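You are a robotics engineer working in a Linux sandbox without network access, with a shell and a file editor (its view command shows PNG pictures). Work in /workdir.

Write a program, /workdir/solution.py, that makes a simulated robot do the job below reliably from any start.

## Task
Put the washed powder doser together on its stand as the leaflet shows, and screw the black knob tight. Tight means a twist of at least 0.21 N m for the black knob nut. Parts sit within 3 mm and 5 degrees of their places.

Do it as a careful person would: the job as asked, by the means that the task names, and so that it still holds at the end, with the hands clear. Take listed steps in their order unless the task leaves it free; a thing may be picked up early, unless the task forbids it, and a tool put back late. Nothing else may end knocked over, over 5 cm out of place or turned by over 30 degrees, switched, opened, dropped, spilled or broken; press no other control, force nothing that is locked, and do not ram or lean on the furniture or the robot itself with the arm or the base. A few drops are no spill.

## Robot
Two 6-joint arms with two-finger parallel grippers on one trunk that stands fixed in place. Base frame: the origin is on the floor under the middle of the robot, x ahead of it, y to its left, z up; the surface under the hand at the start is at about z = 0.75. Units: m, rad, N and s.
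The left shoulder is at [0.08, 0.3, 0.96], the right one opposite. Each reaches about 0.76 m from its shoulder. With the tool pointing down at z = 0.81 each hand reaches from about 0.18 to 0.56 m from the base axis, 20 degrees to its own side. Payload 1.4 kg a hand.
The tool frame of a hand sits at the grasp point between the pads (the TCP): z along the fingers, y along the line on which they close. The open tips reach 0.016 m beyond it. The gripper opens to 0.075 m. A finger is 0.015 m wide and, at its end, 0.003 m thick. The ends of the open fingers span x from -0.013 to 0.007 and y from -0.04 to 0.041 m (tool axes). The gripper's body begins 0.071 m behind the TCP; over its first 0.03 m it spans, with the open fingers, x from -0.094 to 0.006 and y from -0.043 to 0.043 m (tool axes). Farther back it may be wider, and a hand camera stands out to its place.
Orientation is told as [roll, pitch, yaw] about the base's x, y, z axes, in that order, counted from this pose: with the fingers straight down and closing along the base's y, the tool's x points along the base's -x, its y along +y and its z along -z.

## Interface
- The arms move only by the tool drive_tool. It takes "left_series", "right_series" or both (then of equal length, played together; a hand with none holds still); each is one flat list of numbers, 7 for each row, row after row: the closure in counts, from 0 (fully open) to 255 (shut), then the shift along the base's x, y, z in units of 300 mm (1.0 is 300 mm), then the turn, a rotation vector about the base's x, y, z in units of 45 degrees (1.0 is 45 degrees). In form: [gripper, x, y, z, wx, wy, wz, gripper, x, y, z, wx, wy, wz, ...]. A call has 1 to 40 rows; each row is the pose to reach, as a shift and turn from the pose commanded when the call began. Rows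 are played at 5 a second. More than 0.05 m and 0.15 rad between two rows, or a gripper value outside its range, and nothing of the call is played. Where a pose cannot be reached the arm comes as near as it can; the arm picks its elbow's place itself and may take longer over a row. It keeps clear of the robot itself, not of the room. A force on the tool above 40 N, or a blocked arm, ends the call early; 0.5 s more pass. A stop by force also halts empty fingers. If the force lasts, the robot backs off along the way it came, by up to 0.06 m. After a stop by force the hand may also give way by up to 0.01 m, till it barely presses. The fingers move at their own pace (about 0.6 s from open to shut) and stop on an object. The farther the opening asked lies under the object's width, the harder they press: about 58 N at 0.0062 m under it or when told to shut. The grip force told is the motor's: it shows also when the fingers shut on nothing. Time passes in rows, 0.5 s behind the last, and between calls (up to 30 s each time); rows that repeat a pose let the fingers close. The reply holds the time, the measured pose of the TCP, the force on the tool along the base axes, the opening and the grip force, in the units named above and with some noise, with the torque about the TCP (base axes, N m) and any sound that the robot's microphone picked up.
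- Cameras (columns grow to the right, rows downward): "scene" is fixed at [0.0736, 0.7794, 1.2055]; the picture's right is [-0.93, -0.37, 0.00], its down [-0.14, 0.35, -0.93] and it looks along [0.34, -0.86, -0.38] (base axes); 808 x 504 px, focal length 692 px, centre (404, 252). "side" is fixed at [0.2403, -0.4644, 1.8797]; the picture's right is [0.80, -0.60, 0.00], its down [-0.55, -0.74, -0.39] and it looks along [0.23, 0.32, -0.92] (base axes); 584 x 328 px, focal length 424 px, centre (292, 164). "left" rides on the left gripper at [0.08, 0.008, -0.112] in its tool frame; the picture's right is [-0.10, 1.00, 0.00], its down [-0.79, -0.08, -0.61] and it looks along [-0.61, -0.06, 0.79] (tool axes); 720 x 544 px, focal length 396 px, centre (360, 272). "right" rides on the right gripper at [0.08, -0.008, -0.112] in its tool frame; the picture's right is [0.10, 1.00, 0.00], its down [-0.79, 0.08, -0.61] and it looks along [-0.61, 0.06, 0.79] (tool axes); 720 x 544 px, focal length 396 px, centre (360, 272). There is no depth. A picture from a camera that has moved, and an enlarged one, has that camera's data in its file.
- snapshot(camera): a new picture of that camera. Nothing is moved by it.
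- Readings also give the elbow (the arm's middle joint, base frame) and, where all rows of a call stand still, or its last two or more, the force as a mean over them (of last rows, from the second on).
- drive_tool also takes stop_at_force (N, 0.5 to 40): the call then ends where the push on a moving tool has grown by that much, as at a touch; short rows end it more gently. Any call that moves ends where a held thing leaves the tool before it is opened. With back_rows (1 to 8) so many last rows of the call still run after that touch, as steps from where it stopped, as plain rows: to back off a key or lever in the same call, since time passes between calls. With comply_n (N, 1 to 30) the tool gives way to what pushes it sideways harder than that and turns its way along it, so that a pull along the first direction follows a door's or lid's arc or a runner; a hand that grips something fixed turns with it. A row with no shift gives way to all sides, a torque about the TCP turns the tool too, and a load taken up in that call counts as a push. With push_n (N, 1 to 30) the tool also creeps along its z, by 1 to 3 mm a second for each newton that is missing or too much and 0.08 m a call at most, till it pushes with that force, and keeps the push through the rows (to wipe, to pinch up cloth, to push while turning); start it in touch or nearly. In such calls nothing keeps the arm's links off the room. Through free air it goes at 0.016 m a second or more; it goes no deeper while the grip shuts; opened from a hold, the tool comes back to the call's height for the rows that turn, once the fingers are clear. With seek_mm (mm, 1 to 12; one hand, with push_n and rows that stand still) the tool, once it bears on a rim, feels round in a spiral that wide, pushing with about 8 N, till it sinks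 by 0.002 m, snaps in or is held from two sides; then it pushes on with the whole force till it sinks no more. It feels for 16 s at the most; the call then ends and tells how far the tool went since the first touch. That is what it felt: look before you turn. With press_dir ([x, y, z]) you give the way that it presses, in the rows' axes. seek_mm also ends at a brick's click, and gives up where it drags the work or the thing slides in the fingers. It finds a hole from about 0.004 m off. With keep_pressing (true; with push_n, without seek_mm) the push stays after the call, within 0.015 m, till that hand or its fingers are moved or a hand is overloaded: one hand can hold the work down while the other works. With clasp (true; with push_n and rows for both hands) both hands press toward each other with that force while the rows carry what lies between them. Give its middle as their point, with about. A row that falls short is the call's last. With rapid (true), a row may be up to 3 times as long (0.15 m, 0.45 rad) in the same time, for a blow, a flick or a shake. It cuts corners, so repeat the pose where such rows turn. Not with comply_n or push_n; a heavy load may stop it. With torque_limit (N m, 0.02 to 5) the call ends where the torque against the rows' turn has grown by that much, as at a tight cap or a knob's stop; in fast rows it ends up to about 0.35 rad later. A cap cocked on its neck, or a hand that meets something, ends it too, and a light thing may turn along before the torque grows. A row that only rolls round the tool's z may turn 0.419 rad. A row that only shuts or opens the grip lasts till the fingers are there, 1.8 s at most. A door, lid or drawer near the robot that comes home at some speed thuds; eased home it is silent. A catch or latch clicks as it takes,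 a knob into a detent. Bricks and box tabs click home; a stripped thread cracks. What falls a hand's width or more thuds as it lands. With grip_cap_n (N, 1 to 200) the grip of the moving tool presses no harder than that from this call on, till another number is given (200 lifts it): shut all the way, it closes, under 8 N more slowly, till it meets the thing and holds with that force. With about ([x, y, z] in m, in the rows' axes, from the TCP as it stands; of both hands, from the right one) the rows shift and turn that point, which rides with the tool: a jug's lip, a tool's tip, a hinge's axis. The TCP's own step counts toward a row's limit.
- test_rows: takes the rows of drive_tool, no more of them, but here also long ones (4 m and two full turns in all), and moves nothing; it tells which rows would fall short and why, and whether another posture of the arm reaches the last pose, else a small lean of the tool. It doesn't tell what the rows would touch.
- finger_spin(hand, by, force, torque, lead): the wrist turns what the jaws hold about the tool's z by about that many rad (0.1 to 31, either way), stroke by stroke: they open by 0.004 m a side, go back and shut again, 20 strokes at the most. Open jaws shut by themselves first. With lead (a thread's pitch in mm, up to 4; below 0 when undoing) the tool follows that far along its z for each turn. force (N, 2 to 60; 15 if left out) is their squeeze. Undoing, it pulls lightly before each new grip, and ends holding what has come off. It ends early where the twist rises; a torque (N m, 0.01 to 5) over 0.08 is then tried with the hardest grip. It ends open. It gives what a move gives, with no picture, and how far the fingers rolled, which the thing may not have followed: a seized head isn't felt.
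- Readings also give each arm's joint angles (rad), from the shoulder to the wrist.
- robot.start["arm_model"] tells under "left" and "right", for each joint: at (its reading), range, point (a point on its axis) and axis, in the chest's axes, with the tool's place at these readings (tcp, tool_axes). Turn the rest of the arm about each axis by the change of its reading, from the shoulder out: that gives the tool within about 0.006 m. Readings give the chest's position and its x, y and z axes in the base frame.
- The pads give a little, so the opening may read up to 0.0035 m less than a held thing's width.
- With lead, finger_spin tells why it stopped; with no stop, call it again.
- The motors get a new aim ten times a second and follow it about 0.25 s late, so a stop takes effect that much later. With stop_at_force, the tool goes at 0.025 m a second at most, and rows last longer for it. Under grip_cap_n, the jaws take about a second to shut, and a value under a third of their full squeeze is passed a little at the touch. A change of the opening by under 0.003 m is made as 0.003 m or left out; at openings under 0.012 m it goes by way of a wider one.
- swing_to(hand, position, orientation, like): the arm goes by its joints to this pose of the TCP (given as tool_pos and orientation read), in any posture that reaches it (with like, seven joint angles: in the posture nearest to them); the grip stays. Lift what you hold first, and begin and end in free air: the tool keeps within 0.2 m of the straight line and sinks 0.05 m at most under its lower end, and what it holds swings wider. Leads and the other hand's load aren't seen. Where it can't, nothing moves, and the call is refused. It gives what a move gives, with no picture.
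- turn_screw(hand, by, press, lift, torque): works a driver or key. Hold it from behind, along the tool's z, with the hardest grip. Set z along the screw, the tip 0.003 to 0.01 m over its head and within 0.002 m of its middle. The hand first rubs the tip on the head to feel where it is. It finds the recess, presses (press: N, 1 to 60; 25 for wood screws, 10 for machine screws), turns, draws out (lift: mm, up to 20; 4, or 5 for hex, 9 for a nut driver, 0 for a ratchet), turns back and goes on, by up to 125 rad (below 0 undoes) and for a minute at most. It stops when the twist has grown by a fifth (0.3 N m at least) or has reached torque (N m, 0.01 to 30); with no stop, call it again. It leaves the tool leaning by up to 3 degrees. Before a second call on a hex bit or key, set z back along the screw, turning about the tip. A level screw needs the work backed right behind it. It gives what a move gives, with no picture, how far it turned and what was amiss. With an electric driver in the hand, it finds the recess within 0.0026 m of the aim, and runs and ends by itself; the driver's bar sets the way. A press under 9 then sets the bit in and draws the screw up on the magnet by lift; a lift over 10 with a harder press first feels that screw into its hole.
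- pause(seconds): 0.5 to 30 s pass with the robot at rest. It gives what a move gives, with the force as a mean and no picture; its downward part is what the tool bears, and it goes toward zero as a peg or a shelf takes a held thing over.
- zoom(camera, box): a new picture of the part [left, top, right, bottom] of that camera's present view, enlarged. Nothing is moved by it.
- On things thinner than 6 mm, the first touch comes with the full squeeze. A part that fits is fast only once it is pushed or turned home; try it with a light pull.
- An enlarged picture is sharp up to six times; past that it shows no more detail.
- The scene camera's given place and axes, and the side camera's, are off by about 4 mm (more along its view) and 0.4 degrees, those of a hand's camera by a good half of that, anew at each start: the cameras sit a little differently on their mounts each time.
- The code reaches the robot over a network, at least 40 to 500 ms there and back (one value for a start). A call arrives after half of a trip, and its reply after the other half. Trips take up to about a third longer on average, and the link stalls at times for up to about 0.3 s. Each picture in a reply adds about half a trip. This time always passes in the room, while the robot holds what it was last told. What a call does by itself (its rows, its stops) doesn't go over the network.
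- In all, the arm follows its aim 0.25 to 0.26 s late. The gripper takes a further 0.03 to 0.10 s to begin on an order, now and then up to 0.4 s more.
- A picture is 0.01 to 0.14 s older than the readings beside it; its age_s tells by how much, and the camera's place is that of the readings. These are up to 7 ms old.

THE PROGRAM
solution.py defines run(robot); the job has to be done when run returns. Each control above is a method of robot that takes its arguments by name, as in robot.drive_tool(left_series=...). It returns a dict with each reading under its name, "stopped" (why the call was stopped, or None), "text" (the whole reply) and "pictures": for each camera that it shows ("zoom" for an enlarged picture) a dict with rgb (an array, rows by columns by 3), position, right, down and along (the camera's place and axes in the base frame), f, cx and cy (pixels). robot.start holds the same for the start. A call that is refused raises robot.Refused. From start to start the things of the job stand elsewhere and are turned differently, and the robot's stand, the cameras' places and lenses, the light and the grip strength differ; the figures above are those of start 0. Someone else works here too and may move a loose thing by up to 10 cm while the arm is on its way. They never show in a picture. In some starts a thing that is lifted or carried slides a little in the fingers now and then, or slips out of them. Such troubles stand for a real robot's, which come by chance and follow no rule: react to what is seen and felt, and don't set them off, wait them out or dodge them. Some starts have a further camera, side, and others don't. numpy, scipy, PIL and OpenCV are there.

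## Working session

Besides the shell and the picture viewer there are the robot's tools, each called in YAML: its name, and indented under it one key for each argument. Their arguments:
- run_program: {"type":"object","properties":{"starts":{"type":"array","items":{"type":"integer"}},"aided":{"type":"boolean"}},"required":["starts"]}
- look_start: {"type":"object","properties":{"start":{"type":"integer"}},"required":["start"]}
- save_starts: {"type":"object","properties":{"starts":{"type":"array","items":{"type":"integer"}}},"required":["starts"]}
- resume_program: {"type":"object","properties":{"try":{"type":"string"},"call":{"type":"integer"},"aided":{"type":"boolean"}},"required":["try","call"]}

Start 0 reads:
clock: 0.0
left_tool_pos: [0.3964, 0.3043, 0.8851]
left_orientation: [0.01, -0.001, 0.0]
left_ft_force: [0.2, 0.1, -0.1]
left_wrist_torque: [0.01, 0.03, -0.02]
left_gripper_width: 0.0751
left_grip_force: 0.0
left_joint angles: [-0.007, 0.464, 0.0, 1.632, 1.045, 1.581, -0.007]
left_elbow: [0.1982, 0.3011, 1.196]
right_tool_pos: [0.4006, -0.3005, 0.8847]
right_orientation: [-0.014, -0.018, 0.012]
right_ft_force: [-0.2, -0.6, -0.8]
right_wrist_torque: [0.01, 0.01, 0.04]
right_gripper_width: 0.0751
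right_grip_force: 0.0
right_joint angles: [0.005, 0.464, 0.0, 1.63, 1.031, 1.585, -0.007]
right_elbow: [0.1979, -0.2988, 1.1961]
chest position: [0.0001, 0.0002, 0.9601]
chest axes: [[1.0, 0.0, 0.0], [0.0, 1.0, 0.0], [0.0, 0.0, 1.0]]
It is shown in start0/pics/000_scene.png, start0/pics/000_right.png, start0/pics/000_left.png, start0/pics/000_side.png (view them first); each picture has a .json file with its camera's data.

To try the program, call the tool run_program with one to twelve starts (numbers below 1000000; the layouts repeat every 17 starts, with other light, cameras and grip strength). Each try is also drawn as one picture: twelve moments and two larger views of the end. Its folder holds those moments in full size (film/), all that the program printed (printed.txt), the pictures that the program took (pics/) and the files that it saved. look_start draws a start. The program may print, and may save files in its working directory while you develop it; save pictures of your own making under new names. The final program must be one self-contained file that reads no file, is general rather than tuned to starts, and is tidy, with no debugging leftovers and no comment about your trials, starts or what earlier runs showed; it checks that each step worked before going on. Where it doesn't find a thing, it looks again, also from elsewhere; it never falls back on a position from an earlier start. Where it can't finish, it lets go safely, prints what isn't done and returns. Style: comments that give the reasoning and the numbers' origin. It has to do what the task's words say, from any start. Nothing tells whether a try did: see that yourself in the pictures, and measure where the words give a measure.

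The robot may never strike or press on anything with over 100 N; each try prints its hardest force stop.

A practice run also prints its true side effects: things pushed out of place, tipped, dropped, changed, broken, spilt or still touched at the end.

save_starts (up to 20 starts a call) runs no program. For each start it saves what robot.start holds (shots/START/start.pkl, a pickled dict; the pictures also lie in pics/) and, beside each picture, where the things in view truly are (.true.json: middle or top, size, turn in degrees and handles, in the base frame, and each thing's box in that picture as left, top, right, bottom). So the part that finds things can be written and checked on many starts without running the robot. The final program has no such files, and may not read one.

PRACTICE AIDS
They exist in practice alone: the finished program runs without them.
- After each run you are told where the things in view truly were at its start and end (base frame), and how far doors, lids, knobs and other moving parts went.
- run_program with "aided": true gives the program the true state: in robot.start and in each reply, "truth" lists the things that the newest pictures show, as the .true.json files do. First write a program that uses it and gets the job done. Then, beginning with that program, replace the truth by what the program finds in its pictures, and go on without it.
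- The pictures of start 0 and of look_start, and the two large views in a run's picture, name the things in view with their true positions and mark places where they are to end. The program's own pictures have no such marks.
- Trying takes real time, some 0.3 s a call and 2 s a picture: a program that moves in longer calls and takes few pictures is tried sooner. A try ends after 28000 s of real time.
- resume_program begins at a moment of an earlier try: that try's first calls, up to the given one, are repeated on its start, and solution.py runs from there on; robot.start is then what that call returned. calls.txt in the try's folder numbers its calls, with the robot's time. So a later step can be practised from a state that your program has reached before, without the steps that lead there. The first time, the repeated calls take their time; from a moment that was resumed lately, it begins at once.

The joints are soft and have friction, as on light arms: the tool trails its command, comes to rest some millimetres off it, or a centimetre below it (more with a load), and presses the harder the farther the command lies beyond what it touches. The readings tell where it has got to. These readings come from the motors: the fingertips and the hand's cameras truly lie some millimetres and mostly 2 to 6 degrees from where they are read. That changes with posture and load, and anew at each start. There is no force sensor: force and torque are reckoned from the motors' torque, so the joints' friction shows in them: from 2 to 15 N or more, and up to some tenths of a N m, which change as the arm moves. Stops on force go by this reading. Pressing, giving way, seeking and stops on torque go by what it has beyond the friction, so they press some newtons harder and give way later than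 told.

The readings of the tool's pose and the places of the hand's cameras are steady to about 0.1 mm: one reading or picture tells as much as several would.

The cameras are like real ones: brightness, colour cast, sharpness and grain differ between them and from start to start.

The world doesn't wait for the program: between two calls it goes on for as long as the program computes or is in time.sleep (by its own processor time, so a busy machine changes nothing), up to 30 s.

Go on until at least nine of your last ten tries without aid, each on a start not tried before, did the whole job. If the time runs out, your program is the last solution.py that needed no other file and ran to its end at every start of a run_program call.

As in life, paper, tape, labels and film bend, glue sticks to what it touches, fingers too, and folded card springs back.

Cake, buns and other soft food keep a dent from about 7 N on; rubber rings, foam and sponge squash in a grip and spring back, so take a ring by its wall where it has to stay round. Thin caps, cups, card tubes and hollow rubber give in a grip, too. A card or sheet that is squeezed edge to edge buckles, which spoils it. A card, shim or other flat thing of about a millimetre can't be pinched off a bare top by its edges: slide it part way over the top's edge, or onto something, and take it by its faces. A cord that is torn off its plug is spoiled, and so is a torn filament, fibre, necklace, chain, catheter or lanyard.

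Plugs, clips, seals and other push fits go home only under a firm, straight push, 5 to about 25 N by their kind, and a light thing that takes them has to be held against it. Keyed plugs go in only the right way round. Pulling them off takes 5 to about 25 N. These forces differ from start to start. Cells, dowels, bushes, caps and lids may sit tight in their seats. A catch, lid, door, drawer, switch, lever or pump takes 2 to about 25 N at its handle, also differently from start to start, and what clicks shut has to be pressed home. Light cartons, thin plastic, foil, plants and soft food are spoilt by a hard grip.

```bash
cd /workdir; ls -laR . | head -50; for f in start0/pics/*.json; do echo $f; cat $f; echo; done; nproc; free -g; python3 -c "import sys, numpy, scipy, cv2, PIL; print(sys.version, numpy.__version__, scipy.__version__, cv2.__version__, PIL.__version__)"
```

```text
.:
total 16
drwxr-xr-x  4 agent agent 4096 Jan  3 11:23 .
drwxr-xr-x 22 root  root  4096 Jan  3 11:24 ..
drwxr-xr-x  2 agent agent 4096 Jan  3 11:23 pics
drwxr-xr-x  3 agent agent 4096 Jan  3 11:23 start0

./pics:
total 8
drwxr-xr-x 2 agent agent 4096 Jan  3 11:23 .
drwxr-xr-x 4 agent agent 4096 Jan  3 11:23 ..

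./start0:
total 12
drwxr-xr-x 3 agent agent 4096 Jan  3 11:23 .
drwxr-xr-x 4 agent agent 4096 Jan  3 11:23 ..
drwxr-xr-x 2 agent agent 4096 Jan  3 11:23 pics

./start0/pics:
total 2116
drwxr-xr-x 2 agent agent   4096 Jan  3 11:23 .
drwxr-xr-x 3 agent agent   4096 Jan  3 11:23 ..
-rw-r--r-- 1 agent agent    197 Jan  1  1970 000_left.json
-rw-r--r-- 1 agent agent 567845 Jan  1  1970 000_left.png
-rw-r--r-- 1 agent agent    200 Jan  1  1970 000_right.json
-rw-r--r-- 1 agent agent 578083 Jan  1  1970 000_right.png
-rw-r--r-- 1 agent agent    199 Jan  1  1970 000_scene.json
-rw-r--r-- 1 agent agent 664718 Jan  1  1970 000_scene.png
-rw-r--r-- 1 agent agent    198 Jan  1  1970 000_side.json
-rw-r--r-- 1 agent agent 323199 Jan  1  1970 000_side.png
start0/pics/000_left.json
{"position": [0.3158, 0.3094, 0.9981], "right": [0.0974, 0.9952, 0.0102], "down": [0.7863, -0.0833, 0.6121], "along": [0.61, -0.0516, -0.7907], "f": 396.3, "cx": 360.0, "cy": 272.0, "age_s": 0.048}
start0/pics/000_right.json
{"position": [0.3191, -0.3075, 0.9959], "right": [-0.1092, 0.9939, -0.0148], "down": [0.7752, 0.0944, 0.6246], "along": [0.6222, 0.0567, -0.7808], "f": 396.3, "cx": 360.0, "cy": 272.0, "age_s": 0.031}
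start0/pics/000_scene.json
{"position": [0.0736, 0.7794, 1.2055], "right": [-0.9297, -0.3683, 0.0], "down": [-0.1386, 0.3498, -0.9265], "along": [0.3413, -0.8614, -0.3763], "f": 692.4, "cx": 404.0, "cy": 252.0, "age_s": 0.112}
start0/pics/000_side.json
{"position": [0.2403, -0.4644, 1.8797], "right": [0.8029, -0.5961, 0.0], "down": [-0.5479, -0.7379, -0.394], "along": [0.2349, 0.3163, -0.9191], "f": 423.8, "cx": 292.0, "cy": 164.0, "age_s": 0.116}
2
               total        used        free      shared  buff/cache   available
Mem:               3           0           3           0           0           3
Swap:              0           0           0
3.13.15 (main, Aug  5 2026, 12:25:43) [GCC 15.3.0] 2.3.5 1.16.1 4.12.0 12.3.0
```

View /workdir/start0/pics/000_scene.png

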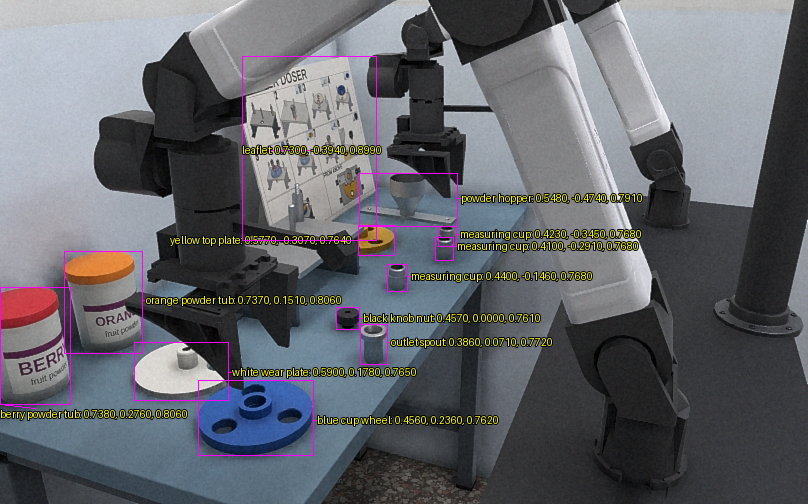

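View /workdir/start0/pics/000_right.png

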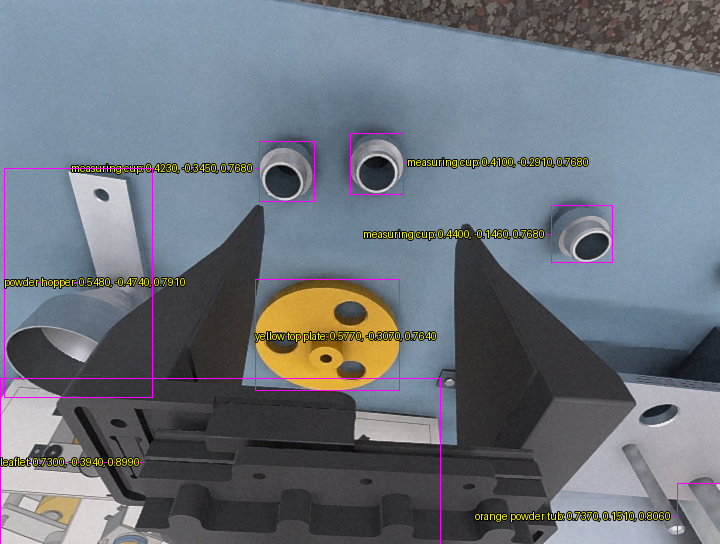

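View /workdir/start0/pics/000_left.png

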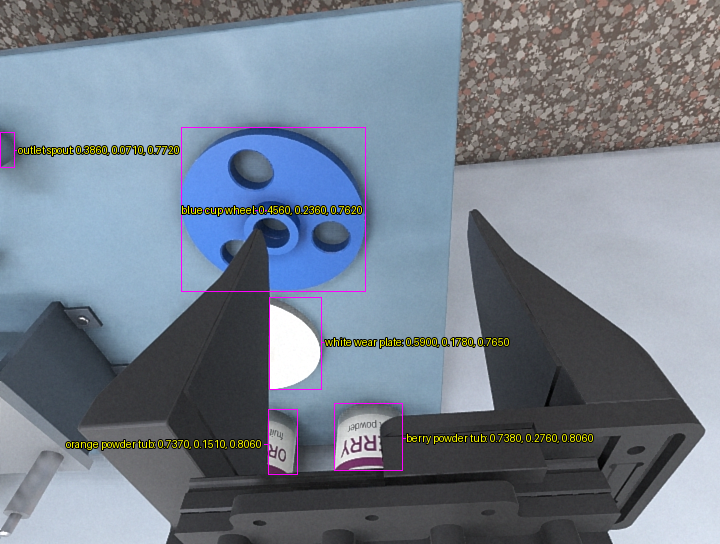

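View /workdir/start0/pics/000_side.png

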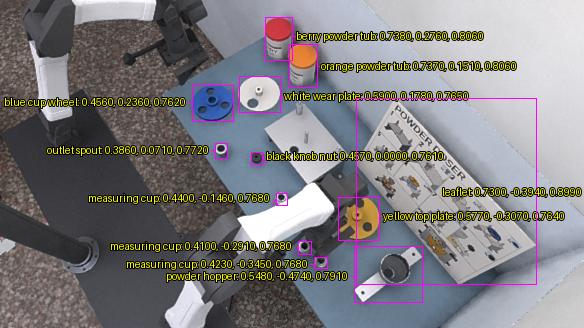

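save_starts:
  starts: [0,1,2,3,4,5,6,7,8,9,10,11,12,13,14,15,16]

```text
shots/0: start.pkl, pics/000_scene.true.json, pics/000_right.true.json, pics/000_left.true.json, pics/000_side.true.json
shots/1: start.pkl, pics/000_scene.true.json, pics/000_right.true.json, pics/000_left.true.json, pics/000_side.true.json
shots/2: start.pkl, pics/000_scene.true.json, pics/000_right.true.json, pics/000_left.true.json, pics/000_side.true.json
shots/3: start.pkl, pics/000_scene.true.json, pics/000_right.true.json, pics/000_left.true.json, pics/000_side.true.json
shots/4: start.pkl, pics/000_scene.true.json, pics/000_right.true.json, pics/000_left.true.json, pics/000_side.true.json
shots/5: start.pkl, pics/000_scene.true.json, pics/000_right.true.json, pics/000_left.true.json, pics/000_side.true.json
shots/6: start.pkl, pics/000_scene.true.json, pics/000_right.true.json, pics/000_left.true.json, pics/000_side.true.json
shots/7: start.pkl, pics/000_scene.true.json, pics/000_right.true.json, pics/000_left.true.json, pics/000_side.true.json
shots/8: start.pkl, pics/000_scene.true.json, pics/000_right.true.json, pics/000_left.true.json, pics/000_side.true.json
shots/9: start.pkl, pics/000_scene.true.json, pics/000_right.true.json, pics/000_left.true.json, pics/000_side.true.json
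shots/10: start.pkl, pics/000_scene.true.json, pics/000_right.true.json, pics/000_left.true.json, pics/000_side.true.json
shots/11: start.pkl, pics/000_scene.true.json, pics/000_right.true.json, pics/000_left.true.json, pics/000_side.true.json
shots/12: start.pkl, pics/000_scene.true.json, pics/000_right.true.json, pics/000_left.true.json, pics/000_side.true.json
shots/13: start.pkl, pics/000_scene.true.json, pics/000_right.true.json, pics/000_left.true.json, pics/000_side.true.json
shots/14: start.pkl, pics/000_scene.true.json, pics/000_right.true.json, pics/000_left.true.json, pics/000_side.true.json
shots/15: start.pkl, pics/000_scene.true.json, pics/000_right.true.json, pics/000_left.true.json, pics/000_side.true.json
shots/16: start.pkl, pics/000_scene.true.json, pics/000_right.true.json, pics/000_left.true.json, pics/000_side.true.json
```

```bash
cd /workdir; ls -R shots | head -40; cat shots/0/pics/*side*.true.json
```

```text
shots:
0
1
10
11
12
13
14
15
16
2
3
4
5
6
7
8
9

shots/0:
pics
start.pkl

shots/0/pics:
000_left.json
000_left.png
000_left.true.json
000_right.json
000_right.png
000_right.true.json
000_scene.json
000_scene.png
000_scene.true.json
000_side.json
000_side.png
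000_side.true.json

shots/1:
pics
start.pkl
{"time_s": 0.0, "things": [{"name": "outlet spout", "centre": [0.386, 0.071, 0.772], "size": [0.034, 0.034, 0.044], "yaw": -69.0, "tilt": 0, "foot_top_z": [0.75, 0.794], "box": [215, 143, 227, 158]}, {"name": "white wear plate", "centre": [0.59, 0.178, 0.765], "size": [0.128, 0.128, 0.03], "yaw": -64.0, "tilt": 0, "foot_top_z": [0.75, 0.78], "box": [239, 76, 280, 112]}, {"name": "blue cup wheel", "centre": [0.456, 0.236, 0.762], "size": [0.124, 0.124, 0.023], "yaw": -83.0, "tilt": 0, "foot_top_z": [0.75, 0.773], "box": [192, 85, 233, 121]}, {"name": "measuring cup", "centre": [0.44, -0.146, 0.768], "size": [0.032, 0.032, 0.035], "yaw": -95.0, "tilt": 0, "foot_top_z": [0.75, 0.785], "box": [276, 193, 287, 205]}, {"name": "measuring cup", "centre": [0.41, -0.291, 0.768], "size": [0.032, 0.032, 0.035], "yaw": -80.0, "tilt": 0, "foot_top_z": [0.75, 0.785], "box": [298, 241, 311, 254]}, {"name": "measuring cup", "centre": [0.423, -0.345, 0.768], "size": [0.032, 0.032, 0.035], "yaw": -77.0, "tilt": 0, "foot_top_z": [0.75, 0.785], "box": [314, 257, 327, 268]}, {"name": "yellow top plate", "centre": [0.577, -0.307, 0.764], "size": [0.124, 0.124, 0.028], "yaw": -113.0, "tilt": 0, "foot_top_z": [0.75, 0.778], "box": [338, 197, 379, 240]}, {"name": "powder hopper", "centre": [0.548, -0.474, 0.791], "size": [0.2, 0.073, 0.082], "yaw": -2.0, "tilt": 0, "foot_top_z": [0.75, 0.832], "box": [354, 246, 422, 302]}, {"name": "black knob nut", "centre": [0.457, 0.0, 0.761], "size": [0.032, 0.032, 0.022], "yaw": 116.0, "tilt": 0, "foot_top_z": [0.75, 0.772], "box": [251, 152, 262, 164]}, {"name": "leaflet", "centre": [0.73, -0.394, 0.899], "size": [0.42, 0.105, 0.298], "yaw": -91.0, "tilt": 0, "foot_top_z": [0.75, 1.048], "box": [356, 98, 536, 284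]}, {"name": "berry powder tub", "centre": [0.738, 0.276, 0.806], "size": [0.084, 0.084, 0.112], "yaw": -94.0, "tilt": 0, "foot_top_z": [0.75, 0.862], "box": [265, 17, 292, 60]}, {"name": "orange powder tub", "centre": [0.737, 0.151, 0.806], "size": [0.084, 0.084, 0.112], "yaw": -106.0, "tilt": 0, "foot_top_z": [0.75, 0.862], "box": [289, 44, 317, 87]}]}
```

```bash
cd /workdir; cat > /tmp/mont.py <<'E'
import pickle, numpy as np, cv2, json
from PIL import Image
S=[pickle.load(open(f'shots/{i}/start.pkl','rb')) for i in range(17)]
print(S[0].keys()); print(S[0]['text']); print(S[0]['arm_model'])
for i,s in enumerate(S):
    print(i,{k:(v['rgb'].shape,round(v['f']),np.round(v['position'],2).tolist()) for k,v in s['pictures'].items() if k in('scene','side')}, s['left_tool_pos'], s['right_tool_pos'])
for cam in ['side','scene']:
    ims=[cv2.resize(s['pictures'][cam]['rgb'],(584,328)) for s in S]
    ims.append(ims[0]*0)
    for k in range(2):
        sub=ims[k*9:k*9+9]
        Image.fromarray(np.vstack([np.hstack(sub[r*3:r*3+3]) for r in range(3)])).save(f'/tmp/m_{cam}{k}.png')
E
python3 /tmp/mont.py
```

```text
dict_keys(['stopped', 'text', 'clock', 'left_tool_pos', 'left_orientation', 'left_ft_force', 'left_wrist_torque', 'left_gripper_width', 'left_grip_force', 'left_joint angles', 'left_elbow', 'right_tool_pos', 'right_orientation', 'right_ft_force', 'right_wrist_torque', 'right_gripper_width', 'right_grip_force', 'right_joint angles', 'right_elbow', 'chest position', 'chest axes', 'pictures', 'arm_model'])
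clock: 0.0
left_tool_pos: [0.3964, 0.3043, 0.8851]
left_orientation: [0.01, -0.001, 0.0]
left_ft_force: [0.2, 0.1, -0.1]
left_wrist_torque: [0.01, 0.03, -0.02]
left_gripper_width: 0.0751
left_grip_force: 0.0
left_joint angles: [-0.007, 0.464, 0.0, 1.632, 1.045, 1.581, -0.007]
left_elbow: [0.1982, 0.3011, 1.196]
right_tool_pos: [0.4006, -0.3005, 0.8847]
right_orientation: [-0.014, -0.018, 0.012]
right_ft_force: [-0.2, -0.6, -0.8]
right_wrist_torque: [0.01, 0.01, 0.04]
right_gripper_width: 0.0751
right_grip_force: 0.0
right_joint angles: [0.005, 0.464, 0.0, 1.63, 1.031, 1.585, -0.007]
right_elbow: [0.1979, -0.2988, 1.1961]
chest position: [0.0001, 0.0002, 0.9601]
chest axes: [[1.0, 0.0, 0.0], [0.0, 1.0, 0.0], [0.0, 0.0, 1.0]]
{'left': {'at': [-0.00663, 0.46391, 0.0, 1.63136, 1.04528, 1.58074, -0.00628], 'range': [[-2.58309, 3.01942], [-1.53589, 2.05949], [0.0, 0.0], [0.03491, 3.05433], [-1.53589, 1.53589], [0.03491, 3.10669], [-2.05949, 2.05949]], 'point': [[0.06, 0.3, -0.0409], [0.08, 0.3001, 0.0], [0.08, 0.3001, 0.0], [0.1981, 0.3009, 0.2361], [0.4402, 0.3025, 0.1654], [0.4798, 0.3028, 0.0914], [0.4403, 0.3028, 0.0561]], 'axis': [[0.0, 0.0, -1.0], [-0.0066, 1.0, 0.0], [0.0, 0.0, 0.0], [-0.0066, 1.0, 0.0], [-0.0066, 1.0, 0.0], [1.0, 0.0066, 0.0011], [-0.001, -0.0099, 1.0]], 'slides': [False, False, False, False, False, False, False], 'tcp': [0.3965, 0.3041, -0.075], 'tool_axes': [[-1.0, -0.0003, -0.001], [-0.0003, 1.0, 0.0099], [0.001, 0.0099, -1.0]]}, 'right': {'at': [0.00576, 0.46373, 0.0, 1.63014, 1.03079, 1.58406, -0.00628], 'range': [[-2.58309, 3.01942], [-1.53589, 2.05949], [0.0, 0.0], [0.03491, 3.05433], [-1.53589, 1.53589], [0.03491, 3.10669], [-2.05949, 2.05949]], 'point': [[0.06, -0.3, -0.0409], [0.08, -0.2999, 0.0], [0.08, -0.2999, 0.0], [0.1981, -0.2992, 0.2361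], [0.4403, -0.2978, 0.1657], [0.4811, -0.2976, 0.0924], [0.4422, -0.2983, 0.0565]], 'axis': [[0.0, 0.0, 1.0], [-0.0057, 1.0, 0.0], [0.0, 0.0, 0.0], [-0.0057, 1.0, 0.0], [-0.0057, 1.0, 0.0], [-0.9998, -0.0057, -0.0171], [0.0172, -0.0132, -0.9998]], 'slides': [False, False, False, False, False, False, False], 'tcp': [0.4004, -0.3005, -0.0753], 'tool_axes': [[-0.9998, -0.012, -0.0171], [-0.0117, 0.9998, -0.0134], [0.0172, -0.0132, -0.9998]]}}
0 {'scene': ((504, 808, 3), 692, [0.07, 0.78, 1.21]), 'side': ((328, 584, 3), 424, [0.24, -0.46, 1.88])} [0.3964, 0.3043, 0.8851] [0.4006, -0.3005, 0.8847]
1 {'scene': ((504, 808, 3), 691, [-0.34, 0.41, 1.31]), 'side': ((328, 584, 3), 396, [0.22, -0.03, 1.92])} [0.3989, 0.3007, 0.886] [0.398, -0.3002, 0.885]
2 {'scene': ((504, 808, 3), 608, [0.76, 0.68, 1.38]), 'side': ((328, 584, 3), 451, [-0.08, -0.42, 2.21])} [0.3983, 0.304, 0.8859] [0.3985, -0.3043, 0.8848]
3 {'scene': ((504, 808, 3), 692, [0.64, 1.19, 1.17]), 'side': ((328, 584, 3), 303, [0.19, 0.16, 1.91])} [0.398, 0.3044, 0.8866] [0.3995, -0.3038, 0.8849]
4 {'scene': ((504, 808, 3), 692, [-0.65, 1.3, 1.23]), 'side': ((328, 584, 3), 451, [0.25, -0.16, 1.93])} [0.3994, 0.2996, 0.8863] [0.3988, -0.2999, 0.8844]
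5 {'scene': ((504, 808, 3), 692, [-0.06, 0.73, 1.26]), 'side': ((328, 584, 3), 451, [0.24, -0.17, 1.93])} [0.3926, 0.2994, 0.8891] [0.4018, -0.2989, 0.8841]
6 {'scene': ((504, 808, 3), 596, [0.71, 0.75, 1.3]), 'side': ((328, 584, 3), 451, [-0.08, -0.38, 2.2])} [0.3972, 0.3034, 0.8853] [0.3985, -0.3004, 0.8843]
7 {'scene': ((504, 808, 3), 572, [-0.09, 0.76, 1.27]), 'side': ((328, 584, 3), 451, [0.35, -0.3, 2.29])} [0.3997, 0.3038, 0.8868] [0.3905, -0.3009, 0.8854]
8 {'scene': ((504, 808, 3), 692, [0.13, 1.14, 1.29]), 'side': ((328, 584, 3), 382, [0.08, 0.05, 1.89])} [0.3978, 0.3032, 0.8852] [0.3948, -0.3001, 0.8848]
9 {'scene': ((504, 808, 3), 692, [-0.24, 1.05, 1.26]), 'side': ((328, 584, 3), 397, [0.06, 0.05, 1.88])} [0.4025, 0.2963, 0.8859] [0.3981, -0.3, 0.885]
10 {'scene': ((504, 808, 3), 692, [0.15, 1.07, 1.46]), 'side': ((328, 584, 3), 451, [0.16, -0.24, 1.95])} [0.3983, 0.2973, 0.8853] [0.3982, -0.3038, 0.8848]
11 {'scene': ((504, 808, 3), 692, [-0.02, 1.47, 1.34]), 'side': ((328, 584, 3), 451, [0.16, -0.04, 1.94])} [0.3997, 0.3043, 0.8857] [0.3971, -0.3039, 0.8845]
12 {'scene': ((504, 808, 3), 692, [-0.33, 2.05, 1.34]), 'side': ((328, 584, 3), 419, [0.12, -0.02, 1.91])} [0.402, 0.304, 0.8855] [0.4014, -0.2965, 0.8848]
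13 {'scene': ((504, 808, 3), 692, [-0.43, 0.86, 1.5]), 'side': ((328, 584, 3), 451, [0.29, -0.34, 1.9])} [0.3998, 0.2993, 0.8837] [0.3971, -0.3, 0.8842]
14 {'scene': ((504, 808, 3), 692, [-0.13, 0.74, 1.17]), 'side': ((328, 584, 3), 451, [0.01, 0.08, 2.24])} [0.3988, 0.3023, 0.8855] [0.4013, -0.2997, 0.8841]
15 {'scene': ((504, 808, 3), 692, [-0.34, 1.28, 1.66]), 'side': ((328, 584, 3), 451, [0.17, -0.06, 1.92])} [0.3992, 0.2965, 0.8854] [0.4018, -0.3044, 0.8845]
16 {'scene': ((504, 808, 3), 595, [0.68, 0.74, 1.36]), 'side': ((328, 584, 3), 426, [0.11, -0.01, 1.9])} [0.3984, 0.2994, 0.8857] [0.4022, -0.3039, 0.8846]
```

View /tmp/m_side0.png

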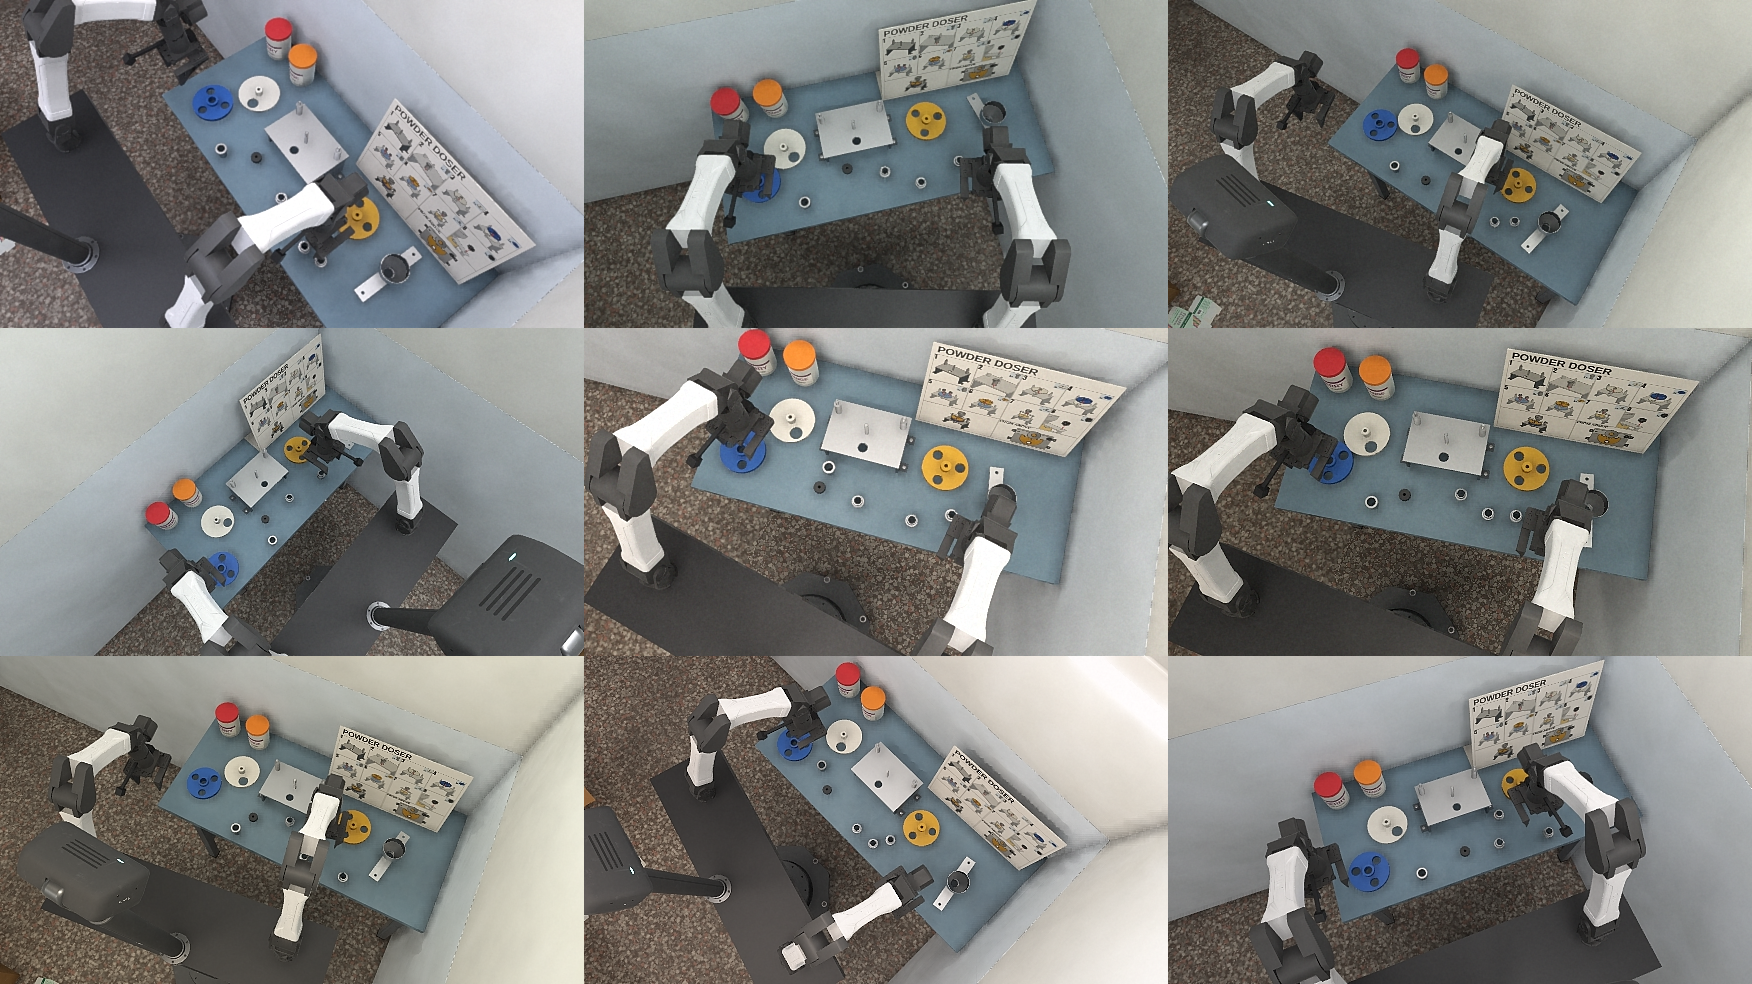

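View /tmp/m_scene0.png

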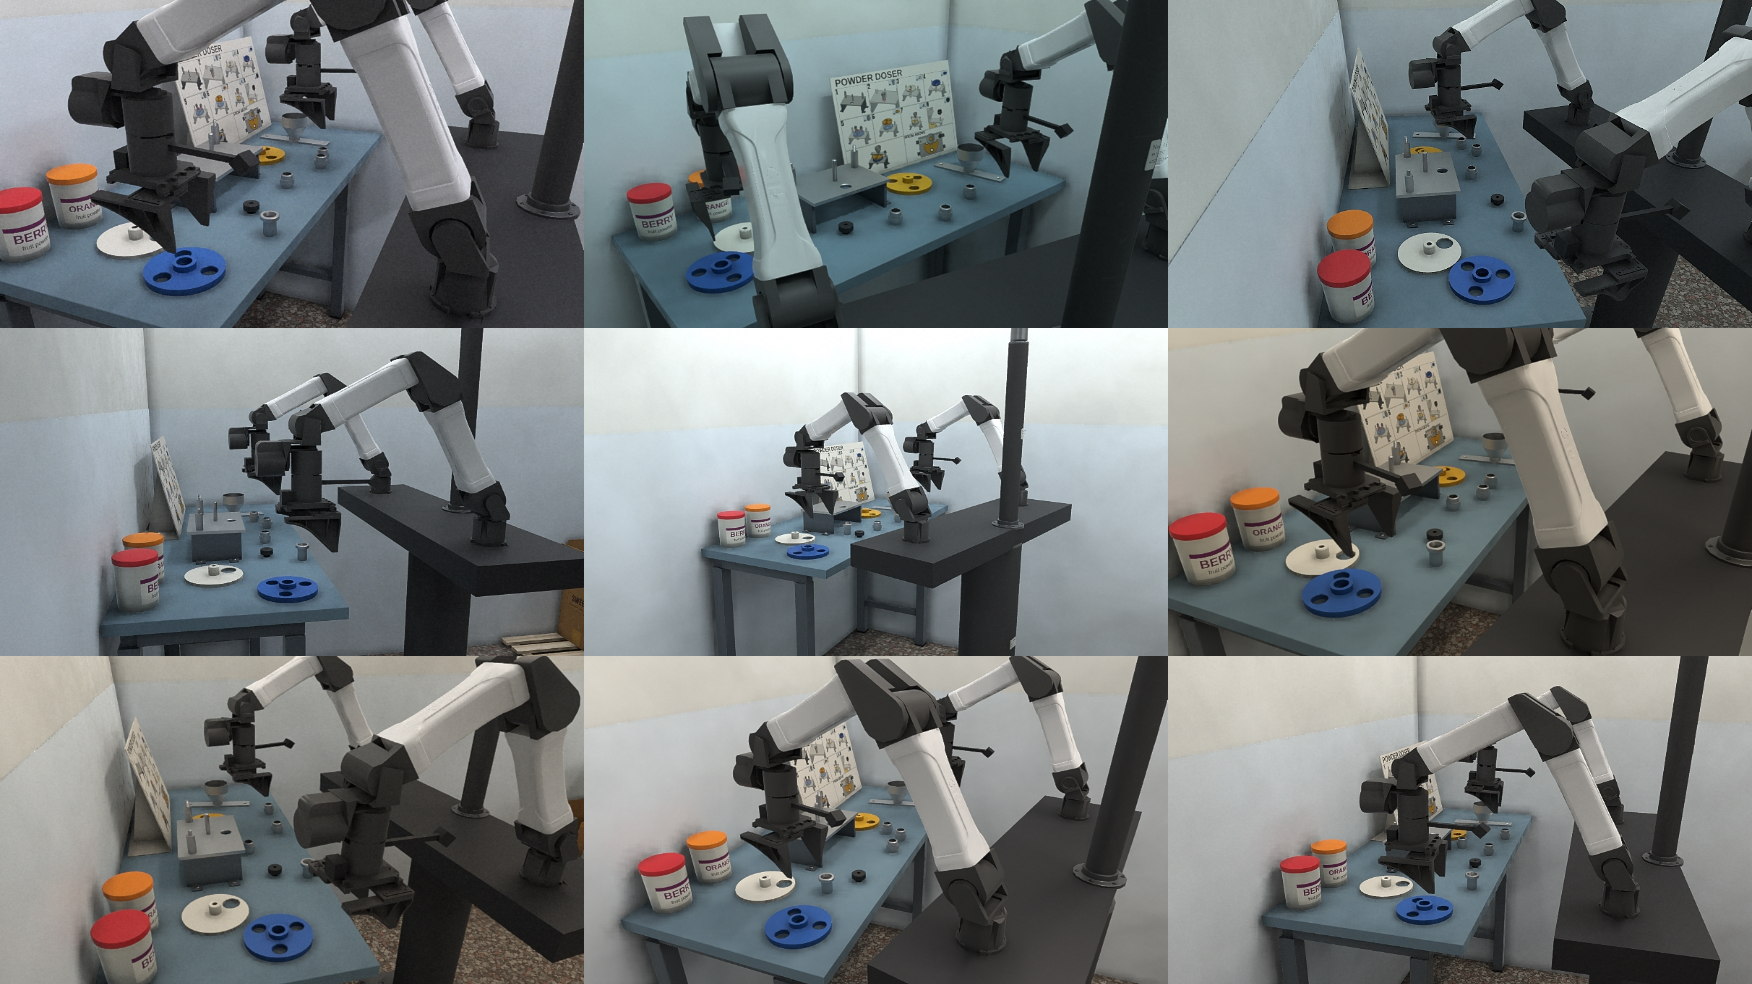

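```bash
cd /workdir; cat > /tmp/t.py <<'E'
import json,glob
for i in range(17):
    T={}
    for f in glob.glob(f'shots/{i}/pics/*.true.json'):
        for t in json.load(open(f))['things']:
            T[(t['name'],tuple(t['centre']))]=t
    print(i, '; '.join(f"{k[0].split()[-1] if 'plate' not in k[0] else k[0].split()[0]} {k[1][0]:.2f},{k[1][1]:.2f},{t['yaw']:.0f}" for k,t in sorted(T.items())), list(T.values())[0]['foot_top_z'][0])
for t in json.load(open('shots/1/pics/000_scene.true.json'))['things']: print(t)
E
python3 /tmp/t.py
cat > solution.py <<'E'
def run(robot):
    for box in ([335,85,520,270],[335,85,430,180],[420,85,520,180],[340,165,435,265],[425,160,520,260]):
        r=robot.zoom(camera='scene',box=box)
        print(r['text'], r['pictures']['zoom']['rgb'].shape)
E
```

```text
0 tub 0.74,0.28,-94; nut 0.46,0.00,116; wheel 0.46,0.24,-83; leaflet 0.73,-0.39,-91; cup 0.41,-0.29,-80; cup 0.42,-0.34,-77; cup 0.44,-0.15,-95; tub 0.74,0.15,-106; spout 0.39,0.07,-69; hopper 0.55,-0.47,-2; white 0.59,0.18,-64; yellow 0.58,-0.31,-113 0.75
1 tub 0.68,0.42,-80; nut 0.51,0.07,130; wheel 0.46,0.33,-70; leaflet 0.83,-0.23,-77; cup 0.46,-0.16,-103; cup 0.50,-0.05,-50; cup 0.53,-0.27,-97; tub 0.71,0.30,-92; spout 0.40,0.18,-79; hopper 0.67,-0.37,27; white 0.57,0.26,-42; yellow 0.67,-0.18,-97 0.75
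2 tub 0.76,0.12,-105; nut 0.39,-0.11,67; wheel 0.53,0.14,-98; leaflet 0.63,-0.49,-101; cup 0.34,-0.37,-123; cup 0.36,-0.43,-101; cup 0.40,-0.25,-89; spout 0.39,0.01,-117; hopper 0.39,-0.54,-23; white 0.60,0.03,-67; yellow 0.49,-0.40,-122 0.75
3 tub 0.76,0.25,-95; nut 0.47,-0.00,63; wheel 0.47,0.24,-76; leaflet 0.74,-0.42,-92; cup 0.43,-0.29,-101; cup 0.46,-0.39,-108; cup 0.46,-0.13,-62; tub 0.76,0.12,-107; spout 0.39,0.04,-93; hopper 0.52,-0.48,5; white 0.61,0.12,-57; yellow 0.58,-0.32,-118 0.75
4 tub 0.67,0.42,-80; nut 0.43,0.10,106; wheel 0.42,0.34,-61; leaflet 0.82,-0.23,-77; cup 0.44,-0.01,-71; cup 0.46,-0.16,-86; cup 0.52,-0.24,-86; tub 0.70,0.30,-92; spout 0.48,0.10,-80; hopper 0.61,-0.33,21; white 0.56,0.27,-42; yellow 0.64,-0.17,-94 0.75
5 tub 0.69,0.39,-83; nut 0.45,0.07,97; wheel 0.46,0.30,-72; leaflet 0.81,-0.27,-80; cup 0.48,-0.15,-89; cup 0.50,-0.22,-107; cup 0.50,-0.07,-62; tub 0.72,0.26,-95; spout 0.40,0.14,-67; hopper 0.59,-0.39,16; white 0.57,0.24,-50; yellow 0.64,-0.20,-100 0.75
6 tub 0.77,0.18,-99; nut 0.45,-0.04,69; wheel 0.52,0.18,-76; leaflet 0.69,-0.45,-95; cup 0.35,-0.39,-132; cup 0.37,-0.25,-59; cup 0.47,-0.16,-115; tub 0.75,0.06,-111; spout 0.38,-0.00,-96; hopper 0.48,-0.52,-18; white 0.61,0.07,-61; yellow 0.54,-0.37,-114 0.75
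7 tub 0.67,0.43,-79; nut 0.41,0.13,126; wheel 0.39,0.34,-63; leaflet 0.83,-0.22,-74; cup 0.43,-0.04,-82; cup 0.45,-0.11,-80; cup 0.51,-0.13,-80; tub 0.70,0.31,-91; spout 0.43,0.21,-58; hopper 0.62,-0.36,23; white 0.56,0.28,-45; yellow 0.62,-0.15,-80 0.75
8 tub 0.73,0.25,-94; nut 0.41,-0.08,77; wheel 0.45,0.21,-80; leaflet 0.72,-0.42,-91; cup 0.38,-0.35,-118; cup 0.40,-0.19,-64; cup 0.48,-0.23,-84; tub 0.73,0.12,-106; spout 0.38,0.07,-80; hopper 0.48,-0.50,4; white 0.58,0.12,-56; yellow 0.56,-0.34,-109 0.75
9 tub 0.69,0.37,-85; nut 0.38,0.11,78; wheel 0.44,0.30,-79; leaflet 0.78,-0.30,-82; cup 0.41,-0.16,-68; cup 0.42,-0.09,-56; cup 0.50,-0.29,-76; tub 0.70,0.24,-97; spout 0.41,0.18,-55; hopper 0.54,-0.37,11; white 0.56,0.22,-47; yellow 0.60,-0.19,-97 0.75
10 tub 0.76,0.12,-103; nut 0.39,-0.06,117; wheel 0.47,0.14,-89; leaflet 0.64,-0.53,-101; cup 0.30,-0.46,-87; cup 0.36,-0.37,-108; cup 0.45,-0.20,-78; spout 0.45,0.01,-67; hopper 0.44,-0.60,-4; white 0.59,0.01,-68; yellow 0.50,-0.41,-120 0.75
11 nut 0.40,-0.12,60; wheel 0.53,0.11,-87; leaflet 0.63,-0.57,-103; cup 0.34,-0.32,-76; cup 0.38,-0.42,-74; cup 0.39,-0.36,-132; spout 0.50,0.00,-111; hopper 0.44,-0.59,-9; white 0.63,-0.02,-70; yellow 0.50,-0.44,-121 0.75
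12 tub 0.65,0.43,-80; nut 0.37,0.12,91; wheel 0.41,0.35,-58; leaflet 0.80,-0.24,-78; cup 0.45,-0.05,-61; cup 0.48,-0.19,-108; cup 0.49,-0.10,-64; tub 0.68,0.31,-92; spout 0.39,0.22,-107; hopper 0.61,-0.36,17; white 0.54,0.28,-42; yellow 0.63,-0.18,-93 0.75
13 tub 0.66,0.44,-80; nut 0.47,0.15,102; wheel 0.41,0.35,-56; leaflet 0.82,-0.23,-78; cup 0.42,-0.07,-50; cup 0.47,-0.18,-79; cup 0.51,-0.14,-94; tub 0.69,0.32,-92; spout 0.40,0.22,-89; hopper 0.58,-0.34,20; white 0.54,0.30,-47; yellow 0.64,-0.16,-96 0.75
14 tub 0.67,0.40,-82; nut 0.41,0.09,125; wheel 0.44,0.32,-73; leaflet 0.79,-0.25,-79; cup 0.41,-0.04,-90; cup 0.46,-0.29,-96; cup 0.49,-0.18,-101; tub 0.69,0.28,-94; spout 0.36,0.15,-63; hopper 0.60,-0.38,-5; white 0.55,0.25,-44; yellow 0.62,-0.19,-102 0.75
15 tub 0.72,0.27,-94; nut 0.39,-0.06,70; wheel 0.51,0.25,-82; leaflet 0.71,-0.40,-92; cup 0.38,-0.28,-99; cup 0.45,-0.17,-93; cup 0.46,-0.10,-122; tub 0.72,0.14,-106; spout 0.42,0.12,-107; hopper 0.49,-0.47,5; white 0.58,0.14,-56; yellow 0.55,-0.29,-108 0.75
16 tub 0.77,0.23,-95; nut 0.49,0.04,97; wheel 0.52,0.21,-92; leaflet 0.73,-0.43,-92; cup 0.41,-0.31,-97; cup 0.43,-0.41,-72; cup 0.47,-0.14,-58; tub 0.76,0.11,-107; spout 0.45,0.10,-57; hopper 0.50,-0.50,-6; white 0.62,0.09,-70; yellow 0.58,-0.33,-112 0.75
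{'name': 'outlet spout', 'centre': [0.398, 0.182, 0.772], 'size': [0.034, 0.034, 0.044], 'yaw': -79.0, 'tilt': 0, 'foot_top_z': [0.75, 0.794]}
{'name': 'white wear plate', 'centre': [0.569, 0.26, 0.765], 'size': [0.128, 0.128, 0.03], 'yaw': -42.0, 'tilt': 0, 'foot_top_z': [0.75, 0.78], 'box': [179, 341, 235, 392]}
{'name': 'blue cup wheel', 'centre': [0.463, 0.328, 0.762], 'size': [0.124, 0.124, 0.023], 'yaw': -70.0, 'tilt': 0, 'foot_top_z': [0.75, 0.773], 'box': [141, 386, 235, 451]}
{'name': 'measuring cup', 'centre': [0.497, -0.049, 0.768], 'size': [0.032, 0.032, 0.035], 'yaw': -50.0, 'tilt': 0, 'foot_top_z': [0.75, 0.785], 'box': [421, 320, 441, 347]}
{'name': 'measuring cup', 'centre': [0.464, -0.157, 0.768], 'size': [0.032, 0.032, 0.035], 'yaw': -103.0, 'tilt': 0, 'foot_top_z': [0.75, 0.785], 'box': [490, 314, 510, 341]}
{'name': 'measuring cup', 'centre': [0.532, -0.273, 0.768], 'size': [0.032, 0.032, 0.035], 'yaw': -97.0, 'tilt': 0, 'foot_top_z': [0.75, 0.785], 'box': [524, 283, 543, 307]}
{'name': 'yellow top plate', 'centre': [0.666, -0.176, 0.764], 'size': [0.124, 0.124, 0.028], 'yaw': -97.0, 'tilt': 0, 'foot_top_z': [0.75, 0.778], 'box': [419, 266, 482, 300]}
{'name': 'powder hopper', 'centre': [0.668, -0.37, 0.791], 'size': [0.2, 0.073, 0.082], 'yaw': 27.0, 'tilt': 0, 'foot_top_z': [0.75, 0.832], 'box': [484, 220, 584, 281]}
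{'name': 'black knob nut', 'centre': [0.505, 0.065, 0.761], 'size': [0.032, 0.032, 0.022], 'yaw': 130.0, 'tilt': 0, 'foot_top_z': [0.75, 0.772], 'box': [352, 340, 373, 361]}
{'name': 'berry powder tub', 'centre': [0.68, 0.42, 0.806], 'size': [0.084, 0.084, 0.112], 'yaw': -80.0, 'tilt': 0, 'foot_top_z': [0.75, 0.862], 'box': [58, 281, 129, 371]}
{'name': 'orange powder tub', 'centre': [0.709, 0.299, 0.806], 'size': [0.084, 0.084, 0.112], 'yaw': -92.0, 'tilt': 0, 'foot_top_z': [0.75, 0.862], 'box': [144, 260, 205, 343]}
{'name': 'leaflet', 'centre': [0.834, -0.232, 0.899], 'size': [0.42, 0.105, 0.298], 'yaw': -77.0, 'tilt': 0, 'foot_top_z': [0.75, 1.048], 'box': [339, 92, 517, 268]}
```

run_program:
  starts: [1]
  aided: true

```text
start 1: the program ran to its end; ended at 1 s after 5 calls; force stops 0; side effects: none; picture: runs/002_start1/film.png
truly, at the start (base frame, m): outlet spout middle [0.398, 0.182, 0.772], turned -79.0 degrees; white wear plate middle [0.569, 0.26, 0.765], turned -42.0 degrees; blue cup wheel middle [0.463, 0.328, 0.762], turned -70.0 degrees; measuring cup middle [0.497, -0.049, 0.768], turned -50.0 degrees; measuring cup middle [0.464, -0.157, 0.768], turned -103.0 degrees; measuring cup middle [0.532, -0.273, 0.768], turned -97.0 degrees; yellow top plate middle [0.666, -0.176, 0.764], turned -97.0 degrees; powder hopper middle [0.668, -0.37, 0.791], turned 27.0 degrees; black knob nut middle [0.505, 0.065, 0.761], turned 130.0 degrees; berry powder tub middle [0.68, 0.42, 0.806], turned -80.0 degrees; orange powder tub middle [0.709, 0.299, 0.806], turned -92.0 degrees; leaflet middle [0.834, -0.232, 0.899], turned -77.0 degrees
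truly, at the end (base frame, m): outlet spout middle [0.398, 0.182, 0.772], turned -79.0 degrees; white wear plate middle [0.569, 0.26, 0.765], turned -42.0 degrees; blue cup wheel middle [0.463, 0.328, 0.762], turned -70.0 degrees; measuring cup middle [0.497, -0.049, 0.768], turned -50.0 degrees; measuring cup middle [0.464, -0.157, 0.768], turned -103.0 degrees; measuring cup middle [0.532, -0.273, 0.768], turned -97.0 degrees; yellow top plate middle [0.666, -0.176, 0.764], turned -97.0 degrees; powder hopper middle [0.668, -0.37, 0.791], turned 27.0 degrees; black knob nut middle [0.505, 0.065, 0.761], turned 130.0 degrees; berry powder tub middle [0.68, 0.42, 0.806], turned -80.0 degrees; orange powder tub middle [0.709, 0.299, 0.806], turned -92.0 degrees; leaflet middle [0.834, -0.232, 0.899], turned -77.0 degrees
2.72 times; it has an f, cx and cy of its own (504, 808, 3)
5.31 times; it has an f, cx and cy of its own (504, 808, 3)
5.31 times; it has an f, cx and cy of its own (504, 808, 3)
5.04 times; it has an f, cx and cy of its own (504, 808, 3)
5.04 times; it has an f, cx and cy of its own (504, 808, 3)
```

```bash
cd /workdir; ls -R runs | head -50; cat runs/002_start1/calls.txt
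cat > solution.py <<'E'
def run(robot):
    for box in ([335,85,520,270],[335,120,430,190],[420,95,520,175],[345,175,440,260],[425,160,520,250]):
        pass
    for box in ([335,85,520,270],):
        r=robot.zoom(camera='scene',box=box)
E
```

```text
runs:
002_start1

runs/002_start1:
calls.txt
film
film.png
pics
printed.txt
solution.py

runs/002_start1/film:
00_0s.png
01_0s.png
02_0s.png
03_0s.png
04_0s.png
05_0s.png
06_1s.png
07_1s.png
08_1s.png
09_1s.png
10_1s.png
11_1s.png

runs/002_start1/pics:
000_left.json
000_left.png
000_right.json
000_right.png
000_scene.json
000_scene.png
000_side.json
000_side.png
001_zoom.json
001_zoom.png
002_zoom.json
002_zoom.png
003_zoom.json
003_zoom.png
004_zoom.json
004_zoom.png
005_zoom.json
005_zoom.png
1 0.1 s zoom
2 0.2 s zoom
3 0.4 s zoom
4 0.5 s zoom
5 0.7 s zoom
```

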